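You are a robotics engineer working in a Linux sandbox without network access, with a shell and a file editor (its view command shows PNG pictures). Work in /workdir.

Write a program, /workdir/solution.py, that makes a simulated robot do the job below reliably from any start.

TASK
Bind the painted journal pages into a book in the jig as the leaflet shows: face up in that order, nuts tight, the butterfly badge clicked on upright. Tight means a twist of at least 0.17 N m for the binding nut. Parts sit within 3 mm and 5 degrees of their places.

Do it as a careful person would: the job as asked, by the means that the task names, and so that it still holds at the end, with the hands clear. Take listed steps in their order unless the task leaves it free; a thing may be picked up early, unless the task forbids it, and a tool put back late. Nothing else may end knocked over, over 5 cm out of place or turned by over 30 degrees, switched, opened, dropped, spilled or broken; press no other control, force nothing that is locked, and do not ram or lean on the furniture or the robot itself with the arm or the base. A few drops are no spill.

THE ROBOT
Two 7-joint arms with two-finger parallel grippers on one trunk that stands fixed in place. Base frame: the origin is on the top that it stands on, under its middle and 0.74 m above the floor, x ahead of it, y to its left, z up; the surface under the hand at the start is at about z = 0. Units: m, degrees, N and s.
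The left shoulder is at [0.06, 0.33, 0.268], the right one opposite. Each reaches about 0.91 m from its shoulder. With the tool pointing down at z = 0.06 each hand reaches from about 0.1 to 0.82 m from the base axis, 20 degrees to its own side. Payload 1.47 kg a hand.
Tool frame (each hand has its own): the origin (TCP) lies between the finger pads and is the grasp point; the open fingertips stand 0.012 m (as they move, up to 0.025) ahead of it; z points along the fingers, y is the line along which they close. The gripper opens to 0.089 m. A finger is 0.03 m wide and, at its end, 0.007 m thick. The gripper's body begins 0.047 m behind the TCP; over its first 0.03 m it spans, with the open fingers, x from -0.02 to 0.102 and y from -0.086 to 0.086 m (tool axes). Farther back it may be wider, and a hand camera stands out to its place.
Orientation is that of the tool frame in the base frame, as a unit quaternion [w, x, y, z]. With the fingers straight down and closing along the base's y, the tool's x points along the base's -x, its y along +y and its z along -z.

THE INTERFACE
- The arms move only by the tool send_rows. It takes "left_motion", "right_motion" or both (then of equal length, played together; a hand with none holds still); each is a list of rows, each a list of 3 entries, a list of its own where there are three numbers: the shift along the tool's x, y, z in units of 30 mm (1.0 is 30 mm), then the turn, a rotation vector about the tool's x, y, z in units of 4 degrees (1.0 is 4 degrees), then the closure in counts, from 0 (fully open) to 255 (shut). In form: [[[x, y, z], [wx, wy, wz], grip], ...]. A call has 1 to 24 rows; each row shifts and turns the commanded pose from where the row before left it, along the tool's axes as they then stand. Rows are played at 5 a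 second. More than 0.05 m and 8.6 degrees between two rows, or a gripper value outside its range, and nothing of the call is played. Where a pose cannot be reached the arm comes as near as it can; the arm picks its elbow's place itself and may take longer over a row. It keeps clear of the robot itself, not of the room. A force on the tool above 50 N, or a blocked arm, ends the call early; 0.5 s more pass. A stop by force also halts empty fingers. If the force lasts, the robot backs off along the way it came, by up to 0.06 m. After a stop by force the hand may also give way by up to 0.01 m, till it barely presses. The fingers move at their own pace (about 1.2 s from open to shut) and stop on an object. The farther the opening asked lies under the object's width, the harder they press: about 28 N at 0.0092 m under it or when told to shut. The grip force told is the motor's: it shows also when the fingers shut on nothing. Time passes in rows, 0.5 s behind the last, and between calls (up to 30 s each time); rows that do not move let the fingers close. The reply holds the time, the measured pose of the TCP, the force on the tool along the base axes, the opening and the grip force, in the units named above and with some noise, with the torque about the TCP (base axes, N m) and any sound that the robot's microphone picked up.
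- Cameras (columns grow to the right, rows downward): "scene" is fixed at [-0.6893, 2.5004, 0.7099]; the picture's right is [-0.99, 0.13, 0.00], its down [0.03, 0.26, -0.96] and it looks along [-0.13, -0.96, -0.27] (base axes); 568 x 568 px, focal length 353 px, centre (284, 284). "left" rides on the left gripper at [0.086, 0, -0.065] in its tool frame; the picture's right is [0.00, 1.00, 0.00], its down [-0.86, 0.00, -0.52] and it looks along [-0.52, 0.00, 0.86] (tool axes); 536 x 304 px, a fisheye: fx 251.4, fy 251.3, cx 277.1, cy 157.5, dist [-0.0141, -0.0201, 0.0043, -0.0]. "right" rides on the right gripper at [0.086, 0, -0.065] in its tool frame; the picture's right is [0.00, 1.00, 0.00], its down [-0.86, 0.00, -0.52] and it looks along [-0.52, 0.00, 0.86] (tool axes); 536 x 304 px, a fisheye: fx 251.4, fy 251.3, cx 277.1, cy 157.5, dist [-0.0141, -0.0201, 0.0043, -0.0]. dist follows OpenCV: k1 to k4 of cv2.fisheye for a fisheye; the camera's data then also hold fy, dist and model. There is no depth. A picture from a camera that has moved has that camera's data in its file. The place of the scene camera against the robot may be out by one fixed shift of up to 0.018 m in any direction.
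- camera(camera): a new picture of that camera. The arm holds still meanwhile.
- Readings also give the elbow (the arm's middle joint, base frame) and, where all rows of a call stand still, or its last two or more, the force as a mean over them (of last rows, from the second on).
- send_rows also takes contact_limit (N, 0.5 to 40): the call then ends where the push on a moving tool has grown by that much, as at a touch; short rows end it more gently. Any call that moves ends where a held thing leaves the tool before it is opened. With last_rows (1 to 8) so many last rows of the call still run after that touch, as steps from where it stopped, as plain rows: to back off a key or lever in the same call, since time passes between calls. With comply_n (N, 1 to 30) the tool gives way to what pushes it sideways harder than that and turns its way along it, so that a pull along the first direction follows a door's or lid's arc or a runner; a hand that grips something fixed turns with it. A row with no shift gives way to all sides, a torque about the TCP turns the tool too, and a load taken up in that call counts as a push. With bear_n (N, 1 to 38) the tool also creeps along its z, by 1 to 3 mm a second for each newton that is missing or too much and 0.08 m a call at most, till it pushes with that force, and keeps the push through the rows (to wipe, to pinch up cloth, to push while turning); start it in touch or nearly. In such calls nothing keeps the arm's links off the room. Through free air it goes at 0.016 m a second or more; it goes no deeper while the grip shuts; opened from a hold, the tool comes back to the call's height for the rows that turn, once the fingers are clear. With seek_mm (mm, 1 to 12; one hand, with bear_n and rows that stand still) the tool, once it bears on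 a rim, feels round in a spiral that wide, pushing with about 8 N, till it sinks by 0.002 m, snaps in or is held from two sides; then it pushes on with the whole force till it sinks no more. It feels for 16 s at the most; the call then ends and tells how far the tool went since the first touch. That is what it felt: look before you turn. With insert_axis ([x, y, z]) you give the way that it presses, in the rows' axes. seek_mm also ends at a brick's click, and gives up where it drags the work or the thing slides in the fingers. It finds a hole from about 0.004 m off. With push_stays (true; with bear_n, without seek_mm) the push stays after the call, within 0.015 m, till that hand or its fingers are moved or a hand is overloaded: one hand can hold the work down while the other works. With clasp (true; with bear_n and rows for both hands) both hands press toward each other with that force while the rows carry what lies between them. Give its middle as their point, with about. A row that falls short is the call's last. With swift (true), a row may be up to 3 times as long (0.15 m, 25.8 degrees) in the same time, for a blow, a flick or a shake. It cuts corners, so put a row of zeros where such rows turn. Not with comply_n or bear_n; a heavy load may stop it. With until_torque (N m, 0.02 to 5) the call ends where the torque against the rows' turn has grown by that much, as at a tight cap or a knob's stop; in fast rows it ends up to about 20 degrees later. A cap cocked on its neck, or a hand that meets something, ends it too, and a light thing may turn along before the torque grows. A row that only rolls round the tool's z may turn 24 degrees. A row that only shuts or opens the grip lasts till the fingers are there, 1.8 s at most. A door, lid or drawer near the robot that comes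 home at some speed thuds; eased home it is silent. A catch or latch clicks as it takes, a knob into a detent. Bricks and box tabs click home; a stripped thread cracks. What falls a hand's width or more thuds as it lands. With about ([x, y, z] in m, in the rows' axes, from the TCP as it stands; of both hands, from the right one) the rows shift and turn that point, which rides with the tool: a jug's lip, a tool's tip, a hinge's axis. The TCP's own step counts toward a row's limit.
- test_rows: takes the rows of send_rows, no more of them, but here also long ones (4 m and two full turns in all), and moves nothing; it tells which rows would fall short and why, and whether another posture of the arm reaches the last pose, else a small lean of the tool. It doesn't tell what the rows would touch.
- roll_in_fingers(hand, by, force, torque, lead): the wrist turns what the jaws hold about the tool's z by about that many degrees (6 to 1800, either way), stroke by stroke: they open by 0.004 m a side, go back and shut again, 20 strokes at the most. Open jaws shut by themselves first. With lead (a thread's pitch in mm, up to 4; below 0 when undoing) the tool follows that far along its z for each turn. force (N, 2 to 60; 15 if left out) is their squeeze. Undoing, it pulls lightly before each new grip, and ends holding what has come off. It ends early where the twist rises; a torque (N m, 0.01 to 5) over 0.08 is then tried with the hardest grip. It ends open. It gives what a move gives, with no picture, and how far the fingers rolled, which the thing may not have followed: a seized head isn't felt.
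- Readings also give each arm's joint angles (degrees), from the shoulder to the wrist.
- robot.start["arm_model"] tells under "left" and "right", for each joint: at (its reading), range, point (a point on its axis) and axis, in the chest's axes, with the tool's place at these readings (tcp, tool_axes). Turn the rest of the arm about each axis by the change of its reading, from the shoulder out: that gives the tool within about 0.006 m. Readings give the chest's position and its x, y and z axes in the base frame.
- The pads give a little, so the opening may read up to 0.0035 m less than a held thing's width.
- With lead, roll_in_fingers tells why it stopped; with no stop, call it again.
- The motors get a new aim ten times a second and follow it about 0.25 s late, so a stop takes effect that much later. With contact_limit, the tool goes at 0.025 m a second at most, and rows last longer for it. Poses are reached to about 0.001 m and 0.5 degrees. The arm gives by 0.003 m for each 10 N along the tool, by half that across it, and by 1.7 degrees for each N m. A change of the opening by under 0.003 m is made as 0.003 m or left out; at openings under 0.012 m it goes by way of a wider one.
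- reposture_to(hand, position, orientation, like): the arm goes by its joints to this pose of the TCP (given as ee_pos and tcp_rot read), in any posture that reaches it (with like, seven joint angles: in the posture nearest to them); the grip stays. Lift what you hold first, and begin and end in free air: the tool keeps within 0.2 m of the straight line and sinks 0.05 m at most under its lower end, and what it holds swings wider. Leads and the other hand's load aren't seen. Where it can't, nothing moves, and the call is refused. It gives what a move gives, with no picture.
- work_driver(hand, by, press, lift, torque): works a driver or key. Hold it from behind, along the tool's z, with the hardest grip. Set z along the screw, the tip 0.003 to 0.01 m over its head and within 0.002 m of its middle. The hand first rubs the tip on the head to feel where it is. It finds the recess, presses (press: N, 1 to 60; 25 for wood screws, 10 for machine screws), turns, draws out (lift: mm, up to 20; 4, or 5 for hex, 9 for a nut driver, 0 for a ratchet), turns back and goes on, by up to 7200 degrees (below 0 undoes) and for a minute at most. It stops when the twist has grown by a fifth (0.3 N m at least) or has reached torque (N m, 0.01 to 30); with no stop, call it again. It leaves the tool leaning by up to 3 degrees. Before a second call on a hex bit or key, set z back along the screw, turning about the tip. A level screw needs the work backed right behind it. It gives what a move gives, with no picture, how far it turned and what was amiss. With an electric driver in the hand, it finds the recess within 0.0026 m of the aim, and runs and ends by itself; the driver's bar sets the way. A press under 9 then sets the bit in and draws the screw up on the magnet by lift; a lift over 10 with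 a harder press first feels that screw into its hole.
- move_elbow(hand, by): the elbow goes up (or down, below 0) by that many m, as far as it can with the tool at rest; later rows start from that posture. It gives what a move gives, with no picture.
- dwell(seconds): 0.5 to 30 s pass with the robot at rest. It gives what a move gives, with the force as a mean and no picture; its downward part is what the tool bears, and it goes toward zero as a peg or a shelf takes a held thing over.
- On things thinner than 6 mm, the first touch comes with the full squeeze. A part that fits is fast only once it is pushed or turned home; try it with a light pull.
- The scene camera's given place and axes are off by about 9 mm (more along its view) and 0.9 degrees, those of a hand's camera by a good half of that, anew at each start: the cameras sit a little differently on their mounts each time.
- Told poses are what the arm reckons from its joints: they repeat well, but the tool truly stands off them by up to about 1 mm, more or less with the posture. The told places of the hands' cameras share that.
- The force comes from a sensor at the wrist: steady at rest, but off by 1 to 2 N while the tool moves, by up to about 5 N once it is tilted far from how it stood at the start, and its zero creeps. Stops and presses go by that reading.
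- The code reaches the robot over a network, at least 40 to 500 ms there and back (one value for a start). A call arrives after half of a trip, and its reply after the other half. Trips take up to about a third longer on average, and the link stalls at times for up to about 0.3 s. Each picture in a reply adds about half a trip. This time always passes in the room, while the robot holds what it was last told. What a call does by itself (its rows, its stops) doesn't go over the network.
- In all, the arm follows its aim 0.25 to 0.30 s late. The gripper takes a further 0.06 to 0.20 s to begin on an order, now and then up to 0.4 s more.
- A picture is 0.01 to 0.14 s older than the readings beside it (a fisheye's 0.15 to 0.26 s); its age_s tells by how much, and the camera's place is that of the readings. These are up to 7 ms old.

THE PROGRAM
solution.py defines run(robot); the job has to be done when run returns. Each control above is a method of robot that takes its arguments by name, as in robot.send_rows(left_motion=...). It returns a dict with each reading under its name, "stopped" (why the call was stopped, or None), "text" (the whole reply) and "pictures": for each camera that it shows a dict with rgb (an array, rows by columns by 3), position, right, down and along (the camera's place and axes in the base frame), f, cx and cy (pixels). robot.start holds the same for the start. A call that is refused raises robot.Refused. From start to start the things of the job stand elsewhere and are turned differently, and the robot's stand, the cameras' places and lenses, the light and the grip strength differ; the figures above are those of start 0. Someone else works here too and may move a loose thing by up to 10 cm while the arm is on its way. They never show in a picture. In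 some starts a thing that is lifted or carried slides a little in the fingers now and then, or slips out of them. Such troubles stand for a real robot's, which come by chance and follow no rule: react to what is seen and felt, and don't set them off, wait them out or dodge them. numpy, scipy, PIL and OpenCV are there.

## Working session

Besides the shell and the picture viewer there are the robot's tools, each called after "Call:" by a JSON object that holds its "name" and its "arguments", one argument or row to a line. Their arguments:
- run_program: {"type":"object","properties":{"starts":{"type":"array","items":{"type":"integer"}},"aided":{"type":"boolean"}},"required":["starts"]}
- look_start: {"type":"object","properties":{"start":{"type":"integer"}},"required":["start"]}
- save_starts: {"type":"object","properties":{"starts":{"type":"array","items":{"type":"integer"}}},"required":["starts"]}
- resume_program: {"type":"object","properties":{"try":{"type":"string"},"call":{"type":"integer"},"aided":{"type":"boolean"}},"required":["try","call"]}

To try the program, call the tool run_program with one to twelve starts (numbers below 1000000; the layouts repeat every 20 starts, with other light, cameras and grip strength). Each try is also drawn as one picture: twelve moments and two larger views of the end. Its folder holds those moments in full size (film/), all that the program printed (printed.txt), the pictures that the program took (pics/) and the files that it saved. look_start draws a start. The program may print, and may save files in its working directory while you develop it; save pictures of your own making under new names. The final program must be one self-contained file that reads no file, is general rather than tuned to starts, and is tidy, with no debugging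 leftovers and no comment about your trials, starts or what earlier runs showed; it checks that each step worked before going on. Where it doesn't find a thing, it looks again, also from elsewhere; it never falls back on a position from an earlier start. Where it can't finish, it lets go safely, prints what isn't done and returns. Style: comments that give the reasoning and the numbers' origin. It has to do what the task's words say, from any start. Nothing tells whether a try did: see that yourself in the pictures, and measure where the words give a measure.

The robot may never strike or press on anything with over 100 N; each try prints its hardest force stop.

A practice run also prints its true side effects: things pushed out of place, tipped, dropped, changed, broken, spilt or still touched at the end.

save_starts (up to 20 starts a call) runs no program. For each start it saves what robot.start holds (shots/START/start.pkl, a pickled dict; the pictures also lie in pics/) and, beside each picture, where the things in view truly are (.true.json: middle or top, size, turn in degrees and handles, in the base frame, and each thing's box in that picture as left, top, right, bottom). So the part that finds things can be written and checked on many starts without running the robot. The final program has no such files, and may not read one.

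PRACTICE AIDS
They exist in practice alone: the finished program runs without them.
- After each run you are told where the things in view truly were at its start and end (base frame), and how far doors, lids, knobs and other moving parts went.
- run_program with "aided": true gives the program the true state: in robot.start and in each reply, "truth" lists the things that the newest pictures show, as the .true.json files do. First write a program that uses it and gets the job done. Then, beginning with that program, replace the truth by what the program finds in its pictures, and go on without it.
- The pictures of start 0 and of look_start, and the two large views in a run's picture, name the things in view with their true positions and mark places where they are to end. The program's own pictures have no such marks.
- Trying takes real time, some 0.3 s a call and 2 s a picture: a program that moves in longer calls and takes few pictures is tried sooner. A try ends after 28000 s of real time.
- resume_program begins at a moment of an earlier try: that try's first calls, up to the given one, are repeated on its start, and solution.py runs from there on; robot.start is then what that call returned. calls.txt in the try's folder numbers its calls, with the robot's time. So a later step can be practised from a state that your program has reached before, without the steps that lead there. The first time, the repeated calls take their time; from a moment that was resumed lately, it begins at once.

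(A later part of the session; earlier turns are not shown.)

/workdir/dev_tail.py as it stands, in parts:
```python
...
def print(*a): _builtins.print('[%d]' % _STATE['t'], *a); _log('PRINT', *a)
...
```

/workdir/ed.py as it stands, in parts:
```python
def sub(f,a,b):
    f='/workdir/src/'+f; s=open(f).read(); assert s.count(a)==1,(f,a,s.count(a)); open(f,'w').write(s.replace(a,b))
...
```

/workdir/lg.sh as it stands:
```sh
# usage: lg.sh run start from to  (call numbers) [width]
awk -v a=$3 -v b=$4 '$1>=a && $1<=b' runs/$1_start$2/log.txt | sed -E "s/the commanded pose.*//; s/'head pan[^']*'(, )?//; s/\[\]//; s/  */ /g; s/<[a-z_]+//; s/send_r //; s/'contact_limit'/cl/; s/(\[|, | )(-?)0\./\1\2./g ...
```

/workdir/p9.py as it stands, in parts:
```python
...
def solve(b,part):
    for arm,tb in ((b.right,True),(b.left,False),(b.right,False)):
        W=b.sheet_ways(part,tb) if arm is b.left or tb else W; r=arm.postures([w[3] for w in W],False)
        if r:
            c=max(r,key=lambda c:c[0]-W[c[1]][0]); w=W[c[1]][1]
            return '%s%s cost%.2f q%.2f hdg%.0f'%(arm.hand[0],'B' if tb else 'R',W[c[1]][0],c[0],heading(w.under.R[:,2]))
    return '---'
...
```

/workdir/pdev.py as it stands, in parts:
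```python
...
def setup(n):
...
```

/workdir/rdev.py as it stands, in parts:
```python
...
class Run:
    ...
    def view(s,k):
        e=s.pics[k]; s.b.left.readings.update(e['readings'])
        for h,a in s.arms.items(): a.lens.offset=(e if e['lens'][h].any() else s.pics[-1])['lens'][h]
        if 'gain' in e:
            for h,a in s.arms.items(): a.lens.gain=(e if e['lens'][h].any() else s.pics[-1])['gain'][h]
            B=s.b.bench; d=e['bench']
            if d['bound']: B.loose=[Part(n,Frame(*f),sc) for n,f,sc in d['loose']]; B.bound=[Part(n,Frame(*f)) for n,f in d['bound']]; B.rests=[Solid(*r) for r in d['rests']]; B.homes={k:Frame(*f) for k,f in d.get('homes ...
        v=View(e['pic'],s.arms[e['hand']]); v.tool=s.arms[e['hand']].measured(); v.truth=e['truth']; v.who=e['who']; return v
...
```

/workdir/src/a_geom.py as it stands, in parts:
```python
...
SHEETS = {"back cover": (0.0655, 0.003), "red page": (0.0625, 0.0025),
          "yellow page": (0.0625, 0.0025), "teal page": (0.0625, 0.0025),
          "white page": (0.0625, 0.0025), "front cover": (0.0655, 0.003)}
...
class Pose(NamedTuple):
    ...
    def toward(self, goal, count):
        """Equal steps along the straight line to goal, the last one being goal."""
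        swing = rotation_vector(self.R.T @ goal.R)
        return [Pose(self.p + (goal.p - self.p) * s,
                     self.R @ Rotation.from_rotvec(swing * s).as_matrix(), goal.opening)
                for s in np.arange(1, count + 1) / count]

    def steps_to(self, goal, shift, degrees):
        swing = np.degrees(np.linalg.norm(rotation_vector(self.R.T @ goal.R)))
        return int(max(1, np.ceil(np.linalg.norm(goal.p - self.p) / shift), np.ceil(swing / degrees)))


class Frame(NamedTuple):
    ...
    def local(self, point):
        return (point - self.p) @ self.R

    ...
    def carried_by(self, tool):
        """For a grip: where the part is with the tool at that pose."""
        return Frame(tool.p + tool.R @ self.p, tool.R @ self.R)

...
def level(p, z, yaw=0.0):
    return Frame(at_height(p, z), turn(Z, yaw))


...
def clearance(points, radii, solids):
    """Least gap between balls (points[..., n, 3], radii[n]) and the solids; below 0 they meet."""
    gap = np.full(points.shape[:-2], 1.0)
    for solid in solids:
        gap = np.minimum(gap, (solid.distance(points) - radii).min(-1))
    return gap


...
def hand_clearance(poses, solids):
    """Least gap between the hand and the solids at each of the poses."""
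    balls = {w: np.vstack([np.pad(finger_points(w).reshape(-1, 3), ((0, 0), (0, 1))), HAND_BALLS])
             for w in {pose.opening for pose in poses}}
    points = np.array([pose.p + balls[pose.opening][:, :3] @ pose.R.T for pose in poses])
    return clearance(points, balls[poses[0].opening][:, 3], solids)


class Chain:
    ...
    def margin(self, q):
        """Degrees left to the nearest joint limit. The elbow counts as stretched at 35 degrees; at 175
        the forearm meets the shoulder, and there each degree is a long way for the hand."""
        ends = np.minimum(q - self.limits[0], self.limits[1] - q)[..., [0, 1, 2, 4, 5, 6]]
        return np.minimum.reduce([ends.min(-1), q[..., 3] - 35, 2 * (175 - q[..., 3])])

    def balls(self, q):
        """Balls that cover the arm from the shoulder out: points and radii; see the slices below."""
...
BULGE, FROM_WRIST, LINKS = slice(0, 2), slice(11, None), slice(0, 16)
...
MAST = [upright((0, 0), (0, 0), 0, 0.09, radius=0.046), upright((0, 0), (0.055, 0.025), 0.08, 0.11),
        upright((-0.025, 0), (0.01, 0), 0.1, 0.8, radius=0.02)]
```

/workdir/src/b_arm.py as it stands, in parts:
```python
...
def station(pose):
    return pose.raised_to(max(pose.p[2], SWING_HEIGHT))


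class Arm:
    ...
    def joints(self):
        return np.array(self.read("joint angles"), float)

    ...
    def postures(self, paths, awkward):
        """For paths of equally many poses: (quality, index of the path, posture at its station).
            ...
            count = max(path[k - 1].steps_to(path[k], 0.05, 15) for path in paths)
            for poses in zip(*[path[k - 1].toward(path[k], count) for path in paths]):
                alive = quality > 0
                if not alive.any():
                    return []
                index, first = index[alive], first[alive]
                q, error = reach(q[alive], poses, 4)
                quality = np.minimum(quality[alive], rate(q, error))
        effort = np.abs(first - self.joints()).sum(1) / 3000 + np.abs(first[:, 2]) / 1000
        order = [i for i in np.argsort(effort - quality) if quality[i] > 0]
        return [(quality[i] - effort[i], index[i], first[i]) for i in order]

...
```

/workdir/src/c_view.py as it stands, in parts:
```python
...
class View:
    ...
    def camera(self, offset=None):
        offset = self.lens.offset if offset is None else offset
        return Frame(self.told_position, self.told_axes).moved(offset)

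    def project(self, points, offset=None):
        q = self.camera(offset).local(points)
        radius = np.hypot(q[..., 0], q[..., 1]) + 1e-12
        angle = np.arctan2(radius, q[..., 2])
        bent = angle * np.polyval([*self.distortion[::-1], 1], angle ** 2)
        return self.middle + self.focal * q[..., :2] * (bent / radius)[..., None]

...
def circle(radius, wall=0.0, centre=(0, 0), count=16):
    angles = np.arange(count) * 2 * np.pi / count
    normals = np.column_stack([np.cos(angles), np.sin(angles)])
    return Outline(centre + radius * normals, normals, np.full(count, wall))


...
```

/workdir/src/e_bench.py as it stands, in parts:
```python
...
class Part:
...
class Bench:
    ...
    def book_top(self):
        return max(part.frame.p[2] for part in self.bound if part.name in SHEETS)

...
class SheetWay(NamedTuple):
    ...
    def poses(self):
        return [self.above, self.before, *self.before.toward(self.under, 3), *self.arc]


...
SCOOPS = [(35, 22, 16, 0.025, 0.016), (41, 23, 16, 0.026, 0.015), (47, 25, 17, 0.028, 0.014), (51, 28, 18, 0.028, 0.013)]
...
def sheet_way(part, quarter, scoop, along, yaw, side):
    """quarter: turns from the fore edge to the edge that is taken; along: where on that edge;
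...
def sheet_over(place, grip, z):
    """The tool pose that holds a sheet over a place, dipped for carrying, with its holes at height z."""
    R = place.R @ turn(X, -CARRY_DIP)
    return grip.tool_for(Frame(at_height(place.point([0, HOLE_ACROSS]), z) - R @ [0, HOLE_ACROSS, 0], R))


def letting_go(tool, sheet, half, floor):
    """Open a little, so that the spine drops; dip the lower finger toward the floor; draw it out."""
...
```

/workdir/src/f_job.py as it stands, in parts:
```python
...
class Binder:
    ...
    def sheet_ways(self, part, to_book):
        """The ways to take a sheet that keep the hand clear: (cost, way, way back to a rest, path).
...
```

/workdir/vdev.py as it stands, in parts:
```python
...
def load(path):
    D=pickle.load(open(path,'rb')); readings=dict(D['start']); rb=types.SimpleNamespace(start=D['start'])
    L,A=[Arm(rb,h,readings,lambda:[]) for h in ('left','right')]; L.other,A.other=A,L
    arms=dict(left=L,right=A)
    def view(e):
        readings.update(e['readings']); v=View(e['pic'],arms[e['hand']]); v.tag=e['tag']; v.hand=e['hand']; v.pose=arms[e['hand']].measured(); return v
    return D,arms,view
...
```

View /workdir/runs/031_start145/film.png

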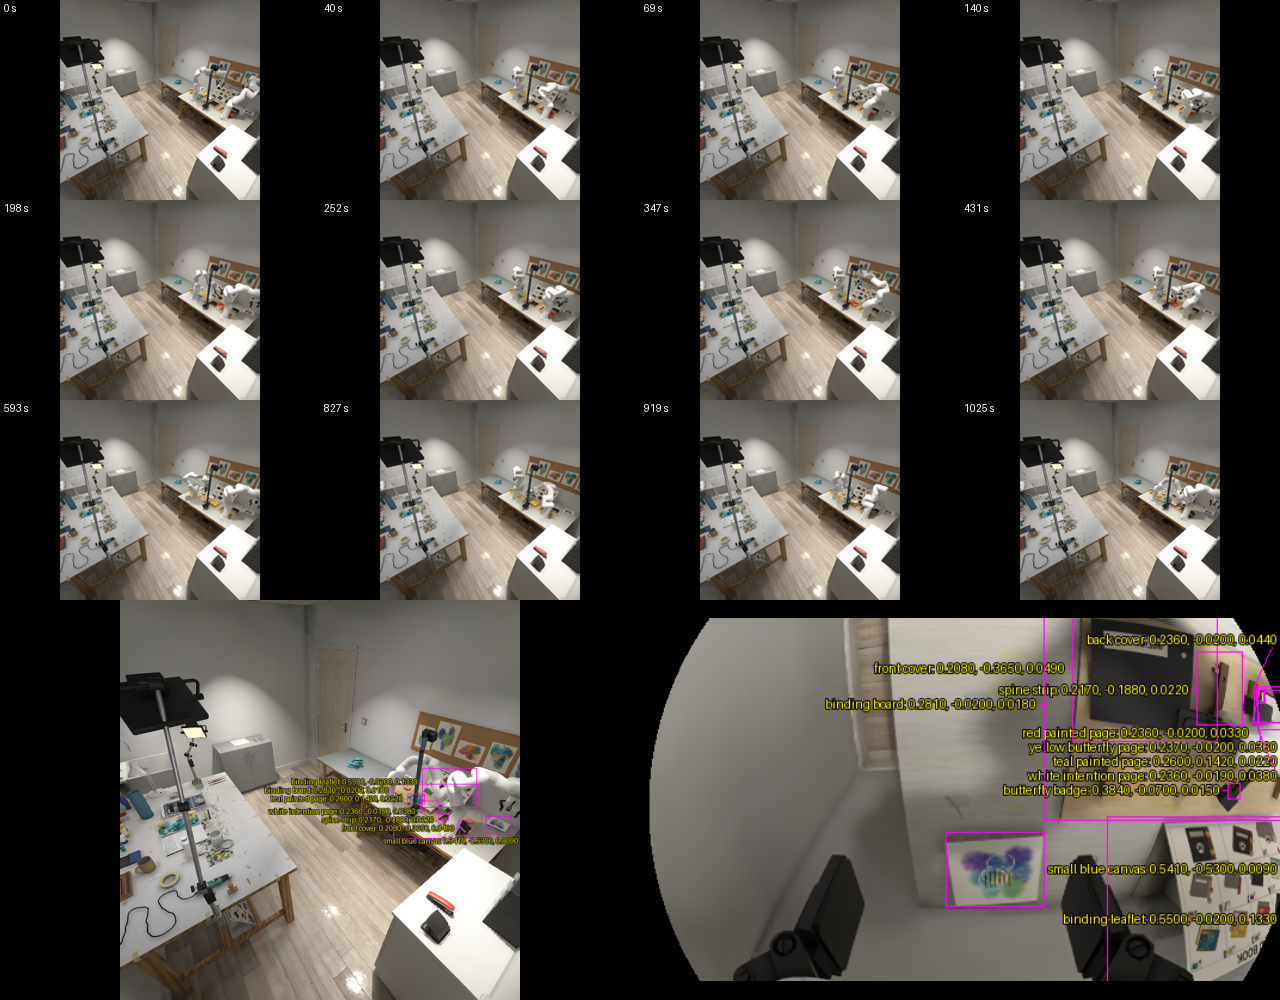

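```bash
cd /workdir && cat > r14.py <<'EOF'
from rdev import *
R=Run(31,145); ims=[]
for k in map(int,sys.argv[1:]):
    v=R.view(k); im=np.clip(v.rgb,0,255).astype(np.uint8); im=cv2.resize(im,None,fx=1.4,fy=1.4)
    for sy in (.33,-.33):
        for z in (0.0,.05,.1,.15):
            pts=np.array([[.06+.052*np.cos(a),sy+.052*np.sin(a),z] for a in np.linspace(0,6.28,40)])
            q=v.camera().local(pts)
            for p,qq in zip(v.project(pts),q):
                if qq[2]>0: cv2.circle(im,tuple(int(x*1.4) for x in p),1,(255,0,0),-1)
    cv2.putText(im,'%d %s'%(k,v.tool.p),(5,15),0,.5,(255,255,0)); ims.append(im)
cv2.imwrite('view/out.png',np.vstack([np.hstack(ims[i:i+2]) for i in range(0,len(ims),2)])[...,::-1])
EOF
python3 r14.py 3 7 52 94
```

```text
(no output)
```

View /workdir/view/out.png

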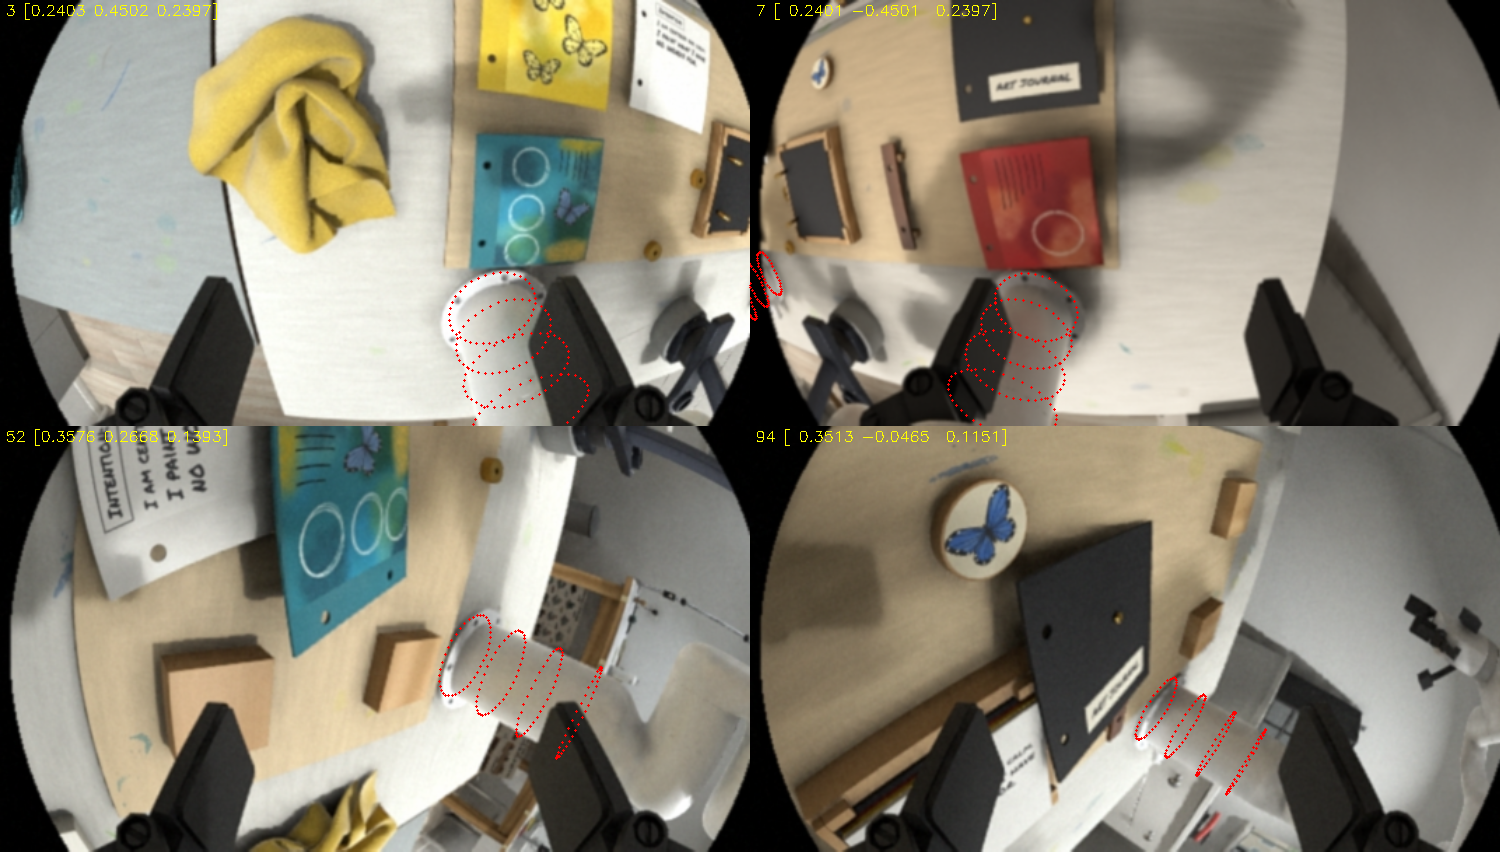

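```bash
cd /workdir && grep -h "return_sheet\|withdraw" runs/03[01]_start*/log.txt | grep -v PRINT | sed -E "s/ +/ /g; s/<[a-z_<>]+//; s/send_r//; s/\['head.*//" | awk '{f=$0; sub(/.*F \[/,"",f); split(f,a,","); if (a[1]>2.5||a[1]<-2.5||a[2]>2.5||a[2]<-2.5) print}' | cut -c1-130 | head -30; echo; sh lg.sh 031 145 128 140 150;  sh lg.sh 029 105 99 107 150
```

```text
 136 213.6 return_sheet  l [0.2487, -0.2951, 0.0735] w 0.0024 F [4.1, 0.2, 1.6] 
 226 336.9 withdraw  r [0.3807, 0.2548, 0.0753] w 0.0281 F [-1.1, 4.2, 1.4] 
 382 556.2 return_sheet  l [0.2603, 0.3645, 0.1331] w 0.0024 F [5.5, -0.8, 1.0] 
 383 558.0 return_sheet  l [0.2701, 0.3662, 0.0747] w 0.008 F [21.1, 3.6, 3.6] 
 601 869.1 withdraw  r [0.3128, 0.0242, 0.0951] w 0.0248 F [-1.2, 3.9, 1.0] 
 602 873.3 withdraw  r [0.3153, -0.0031, 0.1632] w 0.0248 F [-1.2, 2.8, 0.8] 
 707 1018.4 return_sheet  l [0.2515, -0.2918, 0.0756] w 0.0032 F [5.3, 0.3, 2.1] 
 713 1024.6 return_sheet  l [0.2515, -0.2925, 0.0766] w 0.0032 F [6.2, 0.8, 2.6] 

 129 200.5 check_still_there camera left #21
 129 200.5 fit check_still_there [ .2933 -.1185 .0351] y1.0 tilt7.1 sh0.47 | TRUE red pa [.295 -.118 .033] y-89.0 t7 z[.024 .042]
 130 203.1 take_sheet<> l [.3398 -.0266 .0741] w .0248 F [.2 -.6 .0] 
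 131 205.1 take_sheet<> l {cl: 5} [.3394 -.0552 .0541] w .0248 F [.0 -.3 -.1] 
 132 206.2 take_sheet<> l [.3403 -.0579 .0743] w .0252 F [.3 -.3 -.5] 
 133 207.7 take_sheet<> l [.3399 -.0583 .0745] w .0024 F [.4 -.4 -.3] 
 134 209.1 take_sheet<> l [.339 -.0588 .1345] w .0024 F [.5 -.4 -.7] 
 135 211.7 return_sheet l [.246 -.2953 .1345] w .0024 F [.4 .2 -.4] 
 136 213.6 return_sheet l [.2487 -.2951 .0735] w .0024 F [4.1 .2 1.6] 
 137 215.5 withdraw l [.2489 -.295 .0738] w .0281 F [.0 -.1 -.3] 
 138 220.3 withdraw l [.2447 -.2714 .1197] w .0281 F [.3 .0 -.2] 
 139 221.3 look_at l [.2444 -.2716 .1688] w .0281 F [.3 -.2 -.3] [34 37 52 94 136 -22 107] ['left hand out of reach approached as far as the arm can: 
 140 221.3 look_at test_rows left hand would fall short: row 1 (row 1: the arm would meet the other arm; short by .034 m and .0 degrees; no clear post
 99 153.3 check_still_there camera right #18
 99 153.3 fit check_still_there [ .2022 -.3539 .0315] y4.2 tilt0.0 sh0.81 | TRUE red pa [.203 -.355 .03] y-86.0 t0 z[.029 .032]
 100 155.7 take_sheet r [.2341 -.4441 .0621] w .0249 F [.4 -.3 .4] 
 101 157.8 take_sheet r {cl: 5} [.2322 -.4149 .0423] w .0249 F [.6 -.4 .4] 
 102 159.0 take_sheet r [.2323 -.4122 .0695] w .0252 F [.7 -.8 .8] 
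 103 160.7 take_sheet r [.2323 -.4119 .0693] w .0024 F [.9 -.5 .7] 
 104 162.0 take_sheet r [.2319 -.412 .1294] w .0024 F [1.3 -1.0 -.2] 
 105 165.4 thread_sheet r [.2918 -.1393 .1301] w .0024 F [.4 -.4 .5] 
 106 167.3 go_to_lookout repost l [.2488 .0867 .1998] w .0888 F [.3 .2 .5] [6 -46 30 157 47 66 -96] 
```

```bash
cd /workdir && cat ed.py && cp -r src src_bak_ctx7 && python3 - <<'EOF'
from ed import *
sub(B,"""        effort = np.abs(first - self.joints()).sum(1) / 3000 + np.abs(first[:, 2]) / 1000
""","""        # A wrist that is bent backward is a last resort: it is hard to get into and out of.
        effort = np.abs(first - self.joints()).sum(1) / 3000 + np.abs(first[:, 2]) / 1000 + (first[:, 5] < 0)
""")
EOF
cat > p10.py <<'EOF'
from pdev import *
for n in map(int,sys.argv[1:]):
    b=setup(n); line='%2d J%s'%(n,b.bench.jig.p[:2])
    for name in list(SHEETS)[1:]:
        part=[p for p in b.bench.loose if p.name==name][0]
        ways=b.sheet_ways(part,True); costs=np.array([w[0] for w in ways])
        res=sorted(b.right.postures([w[3] for w in ways],False),key=lambda c:costs[c[1]]-c[0])
        if res:
            qual,i,q=res[0]; w=ways[i][1]
            line+=' | %s %d/%d q%.2f c%.2f a%d %s'%(name[0],len(ways),len({r[1] for r in res}),qual,costs[i],round(1000*part.frame.local(w.under.p)[0]),np.round(q[4:6]).astype(int).tolist())
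        else: line+=' | %s %d NONE'%(name[0],len(ways))
        b.bench.loose.remove(part); b.bench.bound.append(Part(name,level(b.bench.jig.p,b.bench.book_top()+SHEETS[name][1])))
    print(line,flush=True)
EOF
(python3 p10.py 0 1 2 3 4 5 6 7 8 9 > o0.txt &  python3 p10.py 10 11 12 13 14 15 16 17 18 19 > o1.txt; wait); cat o0.txt o1.txt
```

```text
def sub(f,a,b):
    f='/workdir/src/'+f; s=open(f).read(); assert s.count(a)==1,(f,a,s.count(a)); open(f,'w').write(s.replace(a,b))
def between(f,a,b,new):
    f='/workdir/src/'+f; s=open(f).read(); assert s.count(a)==1,(f,a,s.count(a)); i=s.index(a); j=s.index(b,i+1) if b else len(s); open(f,'w').write(s[:i]+new+s[j:])
A,B,C,D,E,F='a_geom.py b_arm.py c_view.py d_parts.py e_bench.py f_job.py'.split()
 0 J[ 0.286 -0.07 ] | r 60/56 q0.51 c-0.21 a0 [21, 102] | y 8/8 q0.75 c0.22 a0 [51, 26] | t 24/21 q0.47 c-0.02 a-25 [112, 19] | w 8/6 q0.65 c0.12 a25 [76, 37] | f 60/56 q0.83 c-0.21 a0 [33, 100]
 1 J[0.286 0.08 ] | r 60/54 q0.50 c-0.21 a0 [32, 96] | y 8/6 q0.70 c0.22 a0 [47, 32] | t 40/23 q0.66 c-0.19 a0 [98, 14] | w 17/17 q0.68 c-0.19 a0 [95, 27] | f 60/60 q0.81 c-0.21 a0 [43, 88]
 2 J[ 0.286 -0.02 ] | r 34/32 q0.50 c-0.08 a25 [26, 99] | y 4/4 q0.07 c0.35 a25 [-16, 20] | t 24/23 q0.59 c-0.07 a25 [103, 21] | w 9/9 q0.55 c-0.07 a25 [89, 37] | f 34/32 q0.66 c-0.08 a25 [37, 96]
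 3 J[0.286 0.08 ] | r 60/54 q0.50 c-0.21 a0 [32, 96] | y 8/6 q0.70 c0.22 a0 [47, 32] | t 40/22 q0.66 c-0.19 a0 [98, 14] | w 17/17 q0.68 c-0.19 a0 [95, 27] | f 60/60 q0.81 c-0.21 a0 [43, 88]
 4 J[ 0.286 -0.02 ] | r 60/58 q0.50 c-0.21 a0 [24, 100] | y 8/8 q0.73 c0.22 a0 [49, 26] | t 40/37 q0.67 c-0.19 a0 [107, 19] | w 17/15 q0.70 c-0.19 a0 [91, 35] | f 60/56 q0.81 c-0.21 a0 [36, 96]
 5 J[ 0.236 -0.02 ] | r 60/38 q0.43 c-0.08 a25 [21, 100] | y 8/4 q-0.07 c0.22 a0 [51, 22] | t 40/22 q0.38 c-0.07 a25 [112, 16] | w 17/16 q0.32 c-0.07 a25 [94, 33] | f 60/35 q0.37 c-0.08 a25 [34, 96]
 6 J[ 0.286 -0.12 ] | r 60/56 q0.51 c-0.21 a0 [19, 105] | y 8/6 q0.75 c0.22 a0 [56, 28] | t 40/31 q0.71 c-0.19 a0 [105, 24] | w 17/17 q0.74 c-0.19 a0 [82, 46] | f 60/56 q0.82 c-0.21 a0 [30, 104]
 7 J[ 0.236 -0.12 ] | r 60/39 q0.49 c-0.08 a25 [17, 105] | y 8/3 q0.33 c0.22 a0 [62, 26] | t 28/10 q0.60 c0.17 a25 [74, 15] | w 11/11 q0.38 c-0.08 a0 [60, 22] | f 60/39 q0.66 c-0.08 a25 [29, 104]
 8 J[ 0.286 -0.02 ] | r 60/58 q0.50 c-0.21 a0 [24, 100] | y 8/8 q0.73 c0.22 a0 [49, 26] | t 40/37 q0.67 c-0.19 a0 [107, 19] | w 14/12 q0.71 c-0.08 a0 [80, 31] | f 60/56 q0.81 c-0.21 a0 [36, 96]
 9 J[ 0.236 -0.07 ] | r 60/36 q0.51 c-0.08 a25 [19, 102] | y 8/4 q0.01 c0.22 a0 [53, 21] | t 40/21 q0.47 c-0.07 a25 [112, 19] | w 17/17 q0.47 c-0.07 a25 [89, 38] | f 60/34 q0.50 c-0.08 a25 [31, 100]
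10 J[ 0.286 -0.12 ] | r 60/56 q0.50 c-0.21 a0 [19, 105] | y 8/6 q0.75 c0.22 a0 [56, 28] | t 40/30 q0.71 c-0.19 a0 [105, 24] | w 17/17 q0.74 c-0.19 a0 [82, 46] | f 60/56 q0.82 c-0.21 a0 [31, 105]
11 J[ 0.286 -0.07 ] | r 60/56 q0.50 c-0.21 a0 [21, 102] | y 8/8 q0.74 c0.22 a0 [51, 25] | t 40/35 q0.68 c-0.19 a0 [107, 21] | w 17/16 q0.70 c-0.19 a0 [87, 40] | f 60/56 q0.81 c-0.21 a0 [33, 100]
12 J[ 0.286 -0.02 ] | r 60/58 q0.50 c-0.21 a0 [24, 100] | y 8/8 q0.73 c0.22 a0 [49, 26] | t 40/37 q0.67 c-0.19 a0 [107, 19] | w 17/15 q0.70 c-0.19 a0 [91, 35] | f 60/56 q0.81 c-0.21 a0 [36, 96]
13 J[ 0.286 -0.07 ] | r 60/56 q0.50 c-0.21 a0 [21, 102] | y 8/8 q0.74 c0.22 a0 [51, 26] | t 30/25 q0.70 c-0.08 a0 [91, 17] | w 13/12 q0.70 c-0.19 a0 [87, 40] | f 60/56 q0.80 c-0.21 a0 [33, 100]
14 J[ 0.236 -0.07 ] | r 60/36 q0.50 c-0.08 a25 [19, 102] | y 8/4 q-0.00 c0.22 a0 [53, 21] | t 26/21 q0.44 c-0.07 a25 [112, 19] | w 17/17 q0.39 c-0.07 a25 [89, 38] | f 60/34 q0.47 c-0.08 a25 [31, 100]
15 J[0.286 0.08 ] | r 60/54 q0.50 c-0.21 a0 [32, 96] | y 8/6 q0.70 c0.22 a0 [47, 32] | t 38/31 q0.66 c-0.19 a0 [98, 14] | w 11/11 q0.72 c0.04 a0 [64, 23] | f 60/60 q0.81 c-0.21 a0 [43, 88]
16 J[ 0.286 -0.02 ] | r 60/58 q0.50 c-0.21 a0 [24, 100] | y 8/8 q0.73 c0.22 a0 [49, 26] | t 40/37 q0.67 c-0.19 a0 [107, 19] | w 17/15 q0.70 c-0.19 a0 [91, 35] | f 60/56 q0.81 c-0.21 a0 [36, 96]
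17 J[0.286 0.03 ] | r 60/58 q0.50 c-0.21 a0 [27, 98] | y 8/4 q0.71 c0.22 a0 [50, 29] | t 40/28 q0.66 c-0.19 a0 [104, 16] | w 17/17 q0.69 c-0.19 a0 [94, 31] | f 60/58 q0.81 c-0.21 a0 [39, 92]
18 J[ 0.236 -0.07 ] | r 60/36 q0.43 c-0.08 a25 [19, 102] | y 8/4 q-0.02 c0.22 a0 [54, 22] | t 40/21 q0.42 c-0.07 a25 [112, 18] | w 17/17 q0.35 c-0.07 a25 [89, 38] | f 60/34 q0.41 c-0.08 a25 [31, 100]
19 J[ 0.286 -0.02 ] | r 60/58 q0.50 c-0.21 a0 [24, 100] | y 8/8 q0.73 c0.22 a0 [49, 26] | t 40/37 q0.67 c-0.19 a0 [107, 19] | w 15/13 q0.70 c-0.19 a0 [91, 35] | f 60/56 q0.81 c-0.21 a0 [36, 96]
```

```bash
cd /workdir && python3 - <<'EOF'
import pickle,numpy as np
for s in (105,114,18,107,2):
    D=pickle.load(open(f'runs/029_start{s}/data.pkl','rb'))
    for k,e in enumerate(D['pics']):
        if e['who']=='bind_sheet' and k<40 or (k+1<len(D['pics']) and D['pics'][k+1]['who']=='bind_sheet' and k<40):
            print(s,k,e['who'][:14],np.round(e['readings']['right_ee_pos'],3),np.round(e['readings']['right_joint angles']).astype(int))
EOF
cat > p11.py <<'EOF'
from pdev import *
n=int(sys.argv[1]); name=sys.argv[2]
b=setup(n)
for p in b.bench.loose:
    if p.name not in SHEETS: print(p.name,p.frame.p-b.bench.jig.p)
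for nm in list(SHEETS)[1:]:
    part=[p for p in b.bench.loose if p.name==nm][0]
    if name in nm: break
    b.bench.loose.remove(part); b.bench.bound.append(Part(nm,level(b.bench.jig.p,b.bench.book_top()+SHEETS[nm][1])))
solids=b.bench.solids(without=part); book=b.book[b.right]
def rel(way):
    low=sheet_over(book,way.grip,.048); release=letting_go(low,way.grip.carried_by(low),SHEETS[part.name][0],b.bench.book_top()); return hand_clearance([low,*release],solids).min()
for side in (1,-1):
  for rank,scoop in enumerate(SCOOPS):
    print(side,rank,[' '.join('%3d/%-3d'%(int(1e4*hand_clearance((w:=sheet_way(part,0,scoop,along,yaw,side)).poses(),solids).min()),int(1e4*rel(w))) for yaw in (0,-15,15)) for along in (0,-.025,.025,-.047,.047)])
EOF
python3 p11.py 2 yellow
```

```text
105 22 see_held_sheet [ 0.258 -0.089  0.076] [-29  17  30 166  91  71 -91]
105 23 bind_sheet [ 0.263 -0.123  0.15 ] [ -8 -29  10 175  80  73 -54]
105 31 see_held_sheet [ 0.236 -0.097  0.079] [ -5  13   5 170  91  79 -93]
105 32 bind_sheet [ 0.31  -0.142  0.149] [ -6 -16   3 166  75  72 -58]
105 37 see_held_sheet [ 0.258 -0.09   0.077] [ 34  16 -29 167  97  88 -91]
105 38 bind_sheet [ 0.273 -0.126  0.15 ] [ -3 -27   4 174  79  70 -55]
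114 21 see_held_sheet [ 0.262 -0.142  0.077] [-37  17  24 164  75  74 -88]
114 22 bind_sheet [ 0.262 -0.175  0.149] [-35 -27  20 172  68  86 -61]
114 27 see_held_sheet [ 0.237 -0.146  0.078] [  4  14 -17 168  77  84 -92]
114 28 bind_sheet [ 0.237 -0.179  0.15 ] [-37 -34  18 177  65  90 -60]
114 33 see_held_sheet [ 0.262 -0.141  0.077] [ 24  19 -33 163  81  90 -91]
114 34 bind_sheet [ 0.262 -0.174  0.15 ] [ 18 -31 -35 174  54  65 -50]
18 22 see_held_sheet [ 0.263 -0.142  0.076] [-36  17  23 164  75  74 -87]
18 23 bind_sheet [ 0.262 -0.174  0.149] [-36 -27  21 172  68  86 -60]
18 31 see_held_sheet [ 0.236 -0.146  0.08 ] [  3  14 -16 168  77  84 -92]
18 32 bind_sheet [ 0.258 -0.19   0.15 ] [-20 -26  -1 173  60  80 -57]
107 21 see_held_sheet [ 0.261 -0.192  0.076] [-46  17  19 163  63  75 -87]
107 22 bind_sheet [ 0.261 -0.225  0.15 ] [-44 -23  15 170  56  88 -65]
107 28 see_held_sheet [ 0.237 -0.197  0.078] [  5  19 -31 164  65  89 -94]
107 29 bind_sheet [ 0.237 -0.229  0.149] [ -3 -30 -34 174  40  76 -53]
107 38 see_held_sheet [ 0.282 -0.197  0.078] [ 19  23 -41 159  73  95 -91]
107 39 bind_sheet [ 0.281 -0.23   0.15 ] [ 17 -27 -47 168  44  69 -52]
2 21 see_held_sheet [ 0.312 -0.092  0.078] [-25  20  25 157  88  72 -85]
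2 22 bind_sheet [ 0.311 -0.125  0.15 ] [-22 -18  24 165  81  75 -58]
2 28 see_held_sheet [ 0.24  -0.098  0.078] [ -5  15   5 168  88  79 -92]
2 29 bind_sheet [ 0.261 -0.135  0.15 ] [ -9 -27   6 174  74  75 -56]
2 37 see_held_sheet [ 0.312 -0.091  0.077] [ 28  20 -25 158  95  88  95]
2 38 bind_sheet [ 0.312 -0.125  0.15 ] [ 29 -19 -27 166  76  60 125]
spine strip [-0.02  -0.17  -0.005]
nut [-0.125  0.133 -0.018]
nut [-0.009 -0.118 -0.009]
badge [ 0.126 -0.107 -0.009]
1 0 ['-101/-12 -103/-16 -112/-7 ', '-101/-12 -12/-5  -118/-17', '-101/47  -116/-6  -88/33 ', '  7/47    2/33  -39/29 ', '-56/47  -90/33  -12/33 ']
1 1 ['-68/-10 -73/-15 -73/-6 ', '-70/-10  -8/-3  -51/-19', '-63/51  -73/-10 -73/37 ', ' -4/51   -1/37   -8/25 ', '-55/51  -50/37   -8/37 ']
1 2 ['-12/-9  -28/-13 -33/-4 ', '-12/-9  -12/-1  -42/-18', '-12/55  -41/-14 -12/41 ', '-12/55  -12/41  -12/22 ', '-12/55  -34/41  -12/41 ']
1 3 [' 22/-7   -7/-11  -7/-2 ', ' 22/-7   -7/2    -7/-16', ' 22/59   -7/-16  -7/45 ', ' 22/59   14/45   -7/20 ', ' 22/59   -7/45   -4/45 ']
-1 0 ['-101/-12 -103/-16 -112/-7 ', '-101/-12 -12/-5  -118/-17', '-101/47  -116/-6  -275/33 ', '  7/47    2/33  -39/29 ', '-268/47  -90/33  -464/33 ']
-1 1 ['-68/-10 -73/-15 -73/-6 ', '-70/-10  -8/-3  -51/-19', '-63/51  -73/-10 -257/37 ', ' -4/51   -1/37   -8/25 ', '-242/51  -50/37  -442/37 ']
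-1 2 ['-12/-9  -28/-13 -33/-4 ', '-12/-9  -12/-1  -42/-18', '-21/55  -41/-14 -240/41 ', '-12/55  -12/41  -12/22 ', '-216/55  -34/41  -408/41 ']
-1 3 [' 22/-7   -7/-11  -7/-2 ', ' 22/-7   -7/2    -7/-16', ' -6/59   -7/-16 -230/45 ', ' 22/59   14/45   -7/20 ', '-202/59   -7/45  -393/45 ']
```

```bash
cd /workdir && cat >> p11.py <<'EOF'
def trace(arm,path,q):
    path=[station(path[0]),*path]; q=arm.chain.solve(np.array([q],float),path[0].p[None],path[0].R[None],30)[0]
    for k in range(1,len(path)):
        for pose in path[k-1].toward(path[k],path[k-1].steps_to(path[k],.05,15)):
            q,e=arm.chain.solve(q,pose.p[None],pose.R[None],4)
            pts,rad=arm.chain.balls(q); other=arm.other.chain.balls(arm.other.joints()[None])[0]
            g=lambda p,r,o,ro:(np.linalg.norm(p[:,:,None]-o[:,None],axis=-1)-r[:,None]-ro).min()
            ends=pts[:,FROM_WRIST],rad[FROM_WRIST]
            print(k,pose.p,np.round(q[0]).astype(int),'e%.3f m%.0f'%(e[0],arm.chain.margin(q)[0]),'oth %.3f bul %.3f mast %.3f col %.3f th %.3f'%(g(pts,rad,other,rad),g(*ends,pts[:,BULGE],rad[BULGE]),clearance(pts,rad,MAST+arm.other.column)[0],clearance(*ends,arm.column)[0],clearance(pts[:,LINKS],rad[LINKS],arm.solids())[0]))
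if len(sys.argv)>3:
    ways=b.sheet_ways(part,True)
    for w in ways: print('%.2f'%w[0],w[1].under.p,w[1].under.R[:,0])
    trace(b.right,ways[int(sys.argv[3])][3],[57,17,4,113,48,20,22])
EOF
python3 p11.py 2 yellow 0 | tail -28; python3 p11.py 2 yellow 1 | tail -22
```

```text
-1 1 ['-68/-10 -73/-15 -73/-6 ', '-70/-10  -8/-3  -51/-19', '-63/51  -73/-10 -257/37 ', ' -4/51   -1/37   -8/25 ', '-242/51  -50/37  -442/37 ']
-1 2 ['-12/-9  -28/-13 -33/-4 ', '-12/-9  -12/-1  -42/-18', '-21/55  -41/-14 -240/41 ', '-12/55  -12/41  -12/22 ', '-216/55  -34/41  -408/41 ']
-1 3 [' 22/-7   -7/-11  -7/-2 ', ' 22/-7   -7/2    -7/-16', ' -6/59   -7/-16 -230/45 ', ' 22/59   14/45   -7/20 ', '-202/59   -7/45  -393/45 ']
0.35 [0.431 0.255 0.045] [-0.999  0.052  0.   ]
0.46 [0.359 0.258 0.045] [-0.999  0.052  0.   ]
0.46 [0.359 0.258 0.045] [ 0.999 -0.052  0.   ]
0.46 [0.453 0.254 0.045] [-0.999  0.052  0.   ]
1 [0.43  0.233 0.161] [  26   30   32  106   26   16 -150] e0.000 m25 oth 0.178 bul 0.264 mast 0.191 col 0.337 th 0.142
1 [0.43  0.233 0.122] [  26   35   32  107   26   12 -153] e0.000 m22 oth 0.189 bul 0.261 mast 0.191 col 0.337 th 0.124
2 [0.43  0.244 0.084] [  28   41   32  104   25    8 -154] e0.000 m21 oth 0.202 bul 0.269 mast 0.188 col 0.348 th 0.106
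2 [0.431 0.255 0.045] [  30   48   31  101   25    5 -155] e0.000 m20 oth 0.220 bul 0.278 mast 0.186 col 0.360 th 0.087
3 [0.431 0.255 0.06 ] [  13   57   52  106   26   -7 -170] e0.000 m5 oth 0.219 bul 0.249 mast 0.198 col 0.344 th 0.081
3 [0.431 0.255 0.075] [   0   73   67  110   19  -15 -181] e0.000 m-6 oth 0.218 bul 0.230 mast 0.200 col 0.330 th 0.071
4 [0.431 0.255 0.105] [   0   68   68  111   21  -14 -179] e0.000 m-4 oth 0.203 bul 0.226 mast 0.200 col 0.328 th 0.096
4 [0.431 0.255 0.135] [  -1   63   69  112   23  -12 -177] e0.000 m-2 oth 0.190 bul 0.223 mast 0.200 col 0.325 th 0.110
5 [0.418 0.218 0.134] [ -11   71   75  121   18  -16 -182] e0.000 m-7 oth 0.199 bul 0.190 mast 0.205 col 0.291 th 0.114
5 [0.406 0.181 0.133] [ -21   79   78  130   13  -18 -186] e0.000 m-11 oth 0.213 bul 0.160 mast 0.212 col 0.257 th 0.101
5 [0.393 0.144 0.132] [ -30   86   78  137    8  -18 -190] e0.000 m-15 oth 0.232 bul 0.134 mast 0.219 col 0.224 th 0.089
5 [0.381 0.107 0.131] [ -40   92   77  143    4  -14 -194] e0.000 m-19 oth 0.255 bul 0.113 mast 0.219 col 0.192 th 0.080
6 [0.378 0.066 0.131] [ -50   90   75  149    3  -10 -195] e0.000 m-20 oth 0.285 bul 0.094 mast 0.215 col 0.169 th 0.080
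6 [0.374 0.024 0.131] [ -59   88   74  153    3   -5 -195] e0.000 m-20 oth 0.317 bul 0.078 mast 0.212 col 0.149 th 0.082
6 [ 0.371 -0.018  0.131] [ -70   86   73  157    2    2 -196] e0.000 m-21 oth 0.346 bul 0.067 mast 0.216 col 0.133 th 0.097
6 [ 0.368 -0.059  0.131] [ -80   83   73  159    2   11 -197] e0.000 m-22 oth 0.376 bul 0.059 mast 0.226 col 0.123 th 0.095
6 [ 0.364 -0.101  0.131] [ -90   80   73  160    1   20 -198] e0.000 m-23 oth 0.408 bul 0.055 mast 0.243 col 0.120 th 0.089
6 [ 0.361 -0.143  0.131] [ -99   77   73  160    0   30 -199] e0.000 m-24 oth 0.441 bul 0.057 mast 0.263 col 0.123 th 0.082
7 [ 0.336 -0.118  0.1  ] [ -95   78   66  163   -2   22 -204] e0.000 m-29 oth 0.415 bul 0.050 mast 0.228 col 0.100 th 0.055
7 [ 0.311 -0.093  0.069] [ -89   81   57  164   -3   14 -209] e0.000 m-34 oth 0.393 bul 0.050 mast 0.193 col 0.079 th 0.034
8 [ 0.311 -0.115  0.063] [ -89   67   67  169   -3   10 -200] e0.000 m-25 oth 0.406 bul 0.025 mast 0.204 col 0.077 th 0.062
0.46 [0.453 0.254 0.045] [-0.999  0.052  0.   ]
1 [0.358 0.236 0.161] [  30   24   34  116   30   10 -147] e0.000 m28 oth 0.113 bul 0.233 mast 0.172 col 0.303 th 0.201
1 [0.358 0.236 0.122] [  29   30   35  117   30    5 -151] e0.000 m24 oth 0.128 bul 0.231 mast 0.172 col 0.303 th 0.164
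2 [0.358 0.247 0.084] [  31   37   35  114   29    0 -152] e0.000 m23 oth 0.145 bul 0.239 mast 0.167 col 0.315 th 0.126
2 [0.359 0.258 0.045] [  33   44   34  111   28   -3 -153] e0.000 m22 oth 0.167 bul 0.249 mast 0.162 col 0.329 th 0.087
3 [0.359 0.259 0.06 ] [  14   56   56  115   25  -17 -166] e0.000 m9 oth 0.165 bul 0.218 mast 0.166 col 0.311 th 0.081
3 [0.359 0.259 0.075] [   3   72   67  119   12  -26 -172] e0.000 m3 oth 0.165 bul 0.200 mast 0.169 col 0.295 th 0.071
4 [0.359 0.259 0.105] [   2   67   69  120   15  -25 -170] e0.000 m5 oth 0.146 bul 0.195 mast 0.169 col 0.293 th 0.101
4 [0.359 0.259 0.135] [   1   62   70  121   18  -23 -169] e0.000 m6 oth 0.130 bul 0.191 mast 0.169 col 0.290 th 0.129
5 [0.346 0.221 0.134] [  -8   70   75  131   11  -28 -172] e0.000 m3 oth 0.144 bul 0.157 mast 0.184 col 0.252 th 0.100
5 [0.334 0.183 0.133] [ -17   77   76  139    3  -30 -175] e0.000 m0 oth 0.165 bul 0.127 mast 0.171 col 0.215 th 0.079
5 [0.321 0.145 0.132] [ -27   84   74  147   -4  -30 -178] e0.000 m-3 oth 0.191 bul 0.101 mast 0.166 col 0.179 th 0.070
5 [0.309 0.107 0.131] [ -37   91   71  153  -12  -27 -182] e0.000 m-7 oth 0.218 bul 0.080 mast 0.148 col 0.143 th 0.076
6 [0.306 0.066 0.131] [ -48   89   68  159  -14  -23 -183] e0.000 m-8 oth 0.244 bul 0.060 mast 0.144 col 0.114 th 0.079
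6 [0.302 0.024 0.131] [ -60   88   66  165  -16  -16 -184] e0.000 m-9 oth 0.274 bul 0.043 mast 0.141 col 0.089 th 0.082
6 [ 0.299 -0.018  0.131] [ -73   85   64  169  -18   -6 -186] e0.000 m-11 oth 0.306 bul 0.028 mast 0.148 col 0.069 th 0.091
6 [ 0.296 -0.059  0.131] [ -88   83   63  171  -19    6 -187] e0.000 m-12 oth 0.339 bul 0.015 mast 0.164 col 0.056 th 0.090
6 [ 0.292 -0.101  0.131] [-103   81   64  173  -20   20 -189] e0.000 m-14 oth 0.374 bul 0.010 mast 0.187 col 0.052 th 0.097
6 [ 0.289 -0.143  0.131] [-116   79   65  172  -19   33 -191] e0.000 m-16 oth 0.410 bul 0.012 mast 0.215 col 0.058 th 0.090
7 [ 0.264 -0.118  0.1  ] [-109   77   54  174  -23   24 -197] e0.000 m-22 oth 0.387 bul 0.010 mast 0.178 col 0.032 th 0.063
7 [ 0.239 -0.093  0.069] [ -99   79   42  175  -26   13 -204] e0.000 m-29 oth 0.367 bul 0.020 mast 0.143 col 0.007 th 0.038
8 [ 0.239 -0.115  0.063] [ -99   64   54  180  -27    8 -193] e0.000 m-18 oth 0.380 bul -0.018 mast 0.158 col 0.003 th 0.070
```

```bash
cd /workdir && python3 - <<'EOF'
import pickle,numpy as np,glob
for d in sorted(glob.glob('runs/03[01]_start*')+glob.glob('runs/029_start*')):
    D=pickle.load(open(d+'/data.pkl','rb')); last={}
    for k,e in enumerate(D['pics']):
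        for t in e['truth']:
            if 'leaflet' in t['name'] or 'board' in t['name'] or 'canvas' in t['name'] or 'rag' in t['name']:
                c=np.array(t['centre']); nm=t['name']
                if nm in last and (np.abs(c-last[nm][0]).max()>.0012): print(d,nm,'between calls',last[nm][1],e['n'],last[nm][0],c)
                last[nm]=(c,e['n'])
EOF
```

```text
runs/031_start145 binding leaflet between calls 538 557 [ 0.548 -0.02   0.133] [ 0.55  -0.02   0.133]
```

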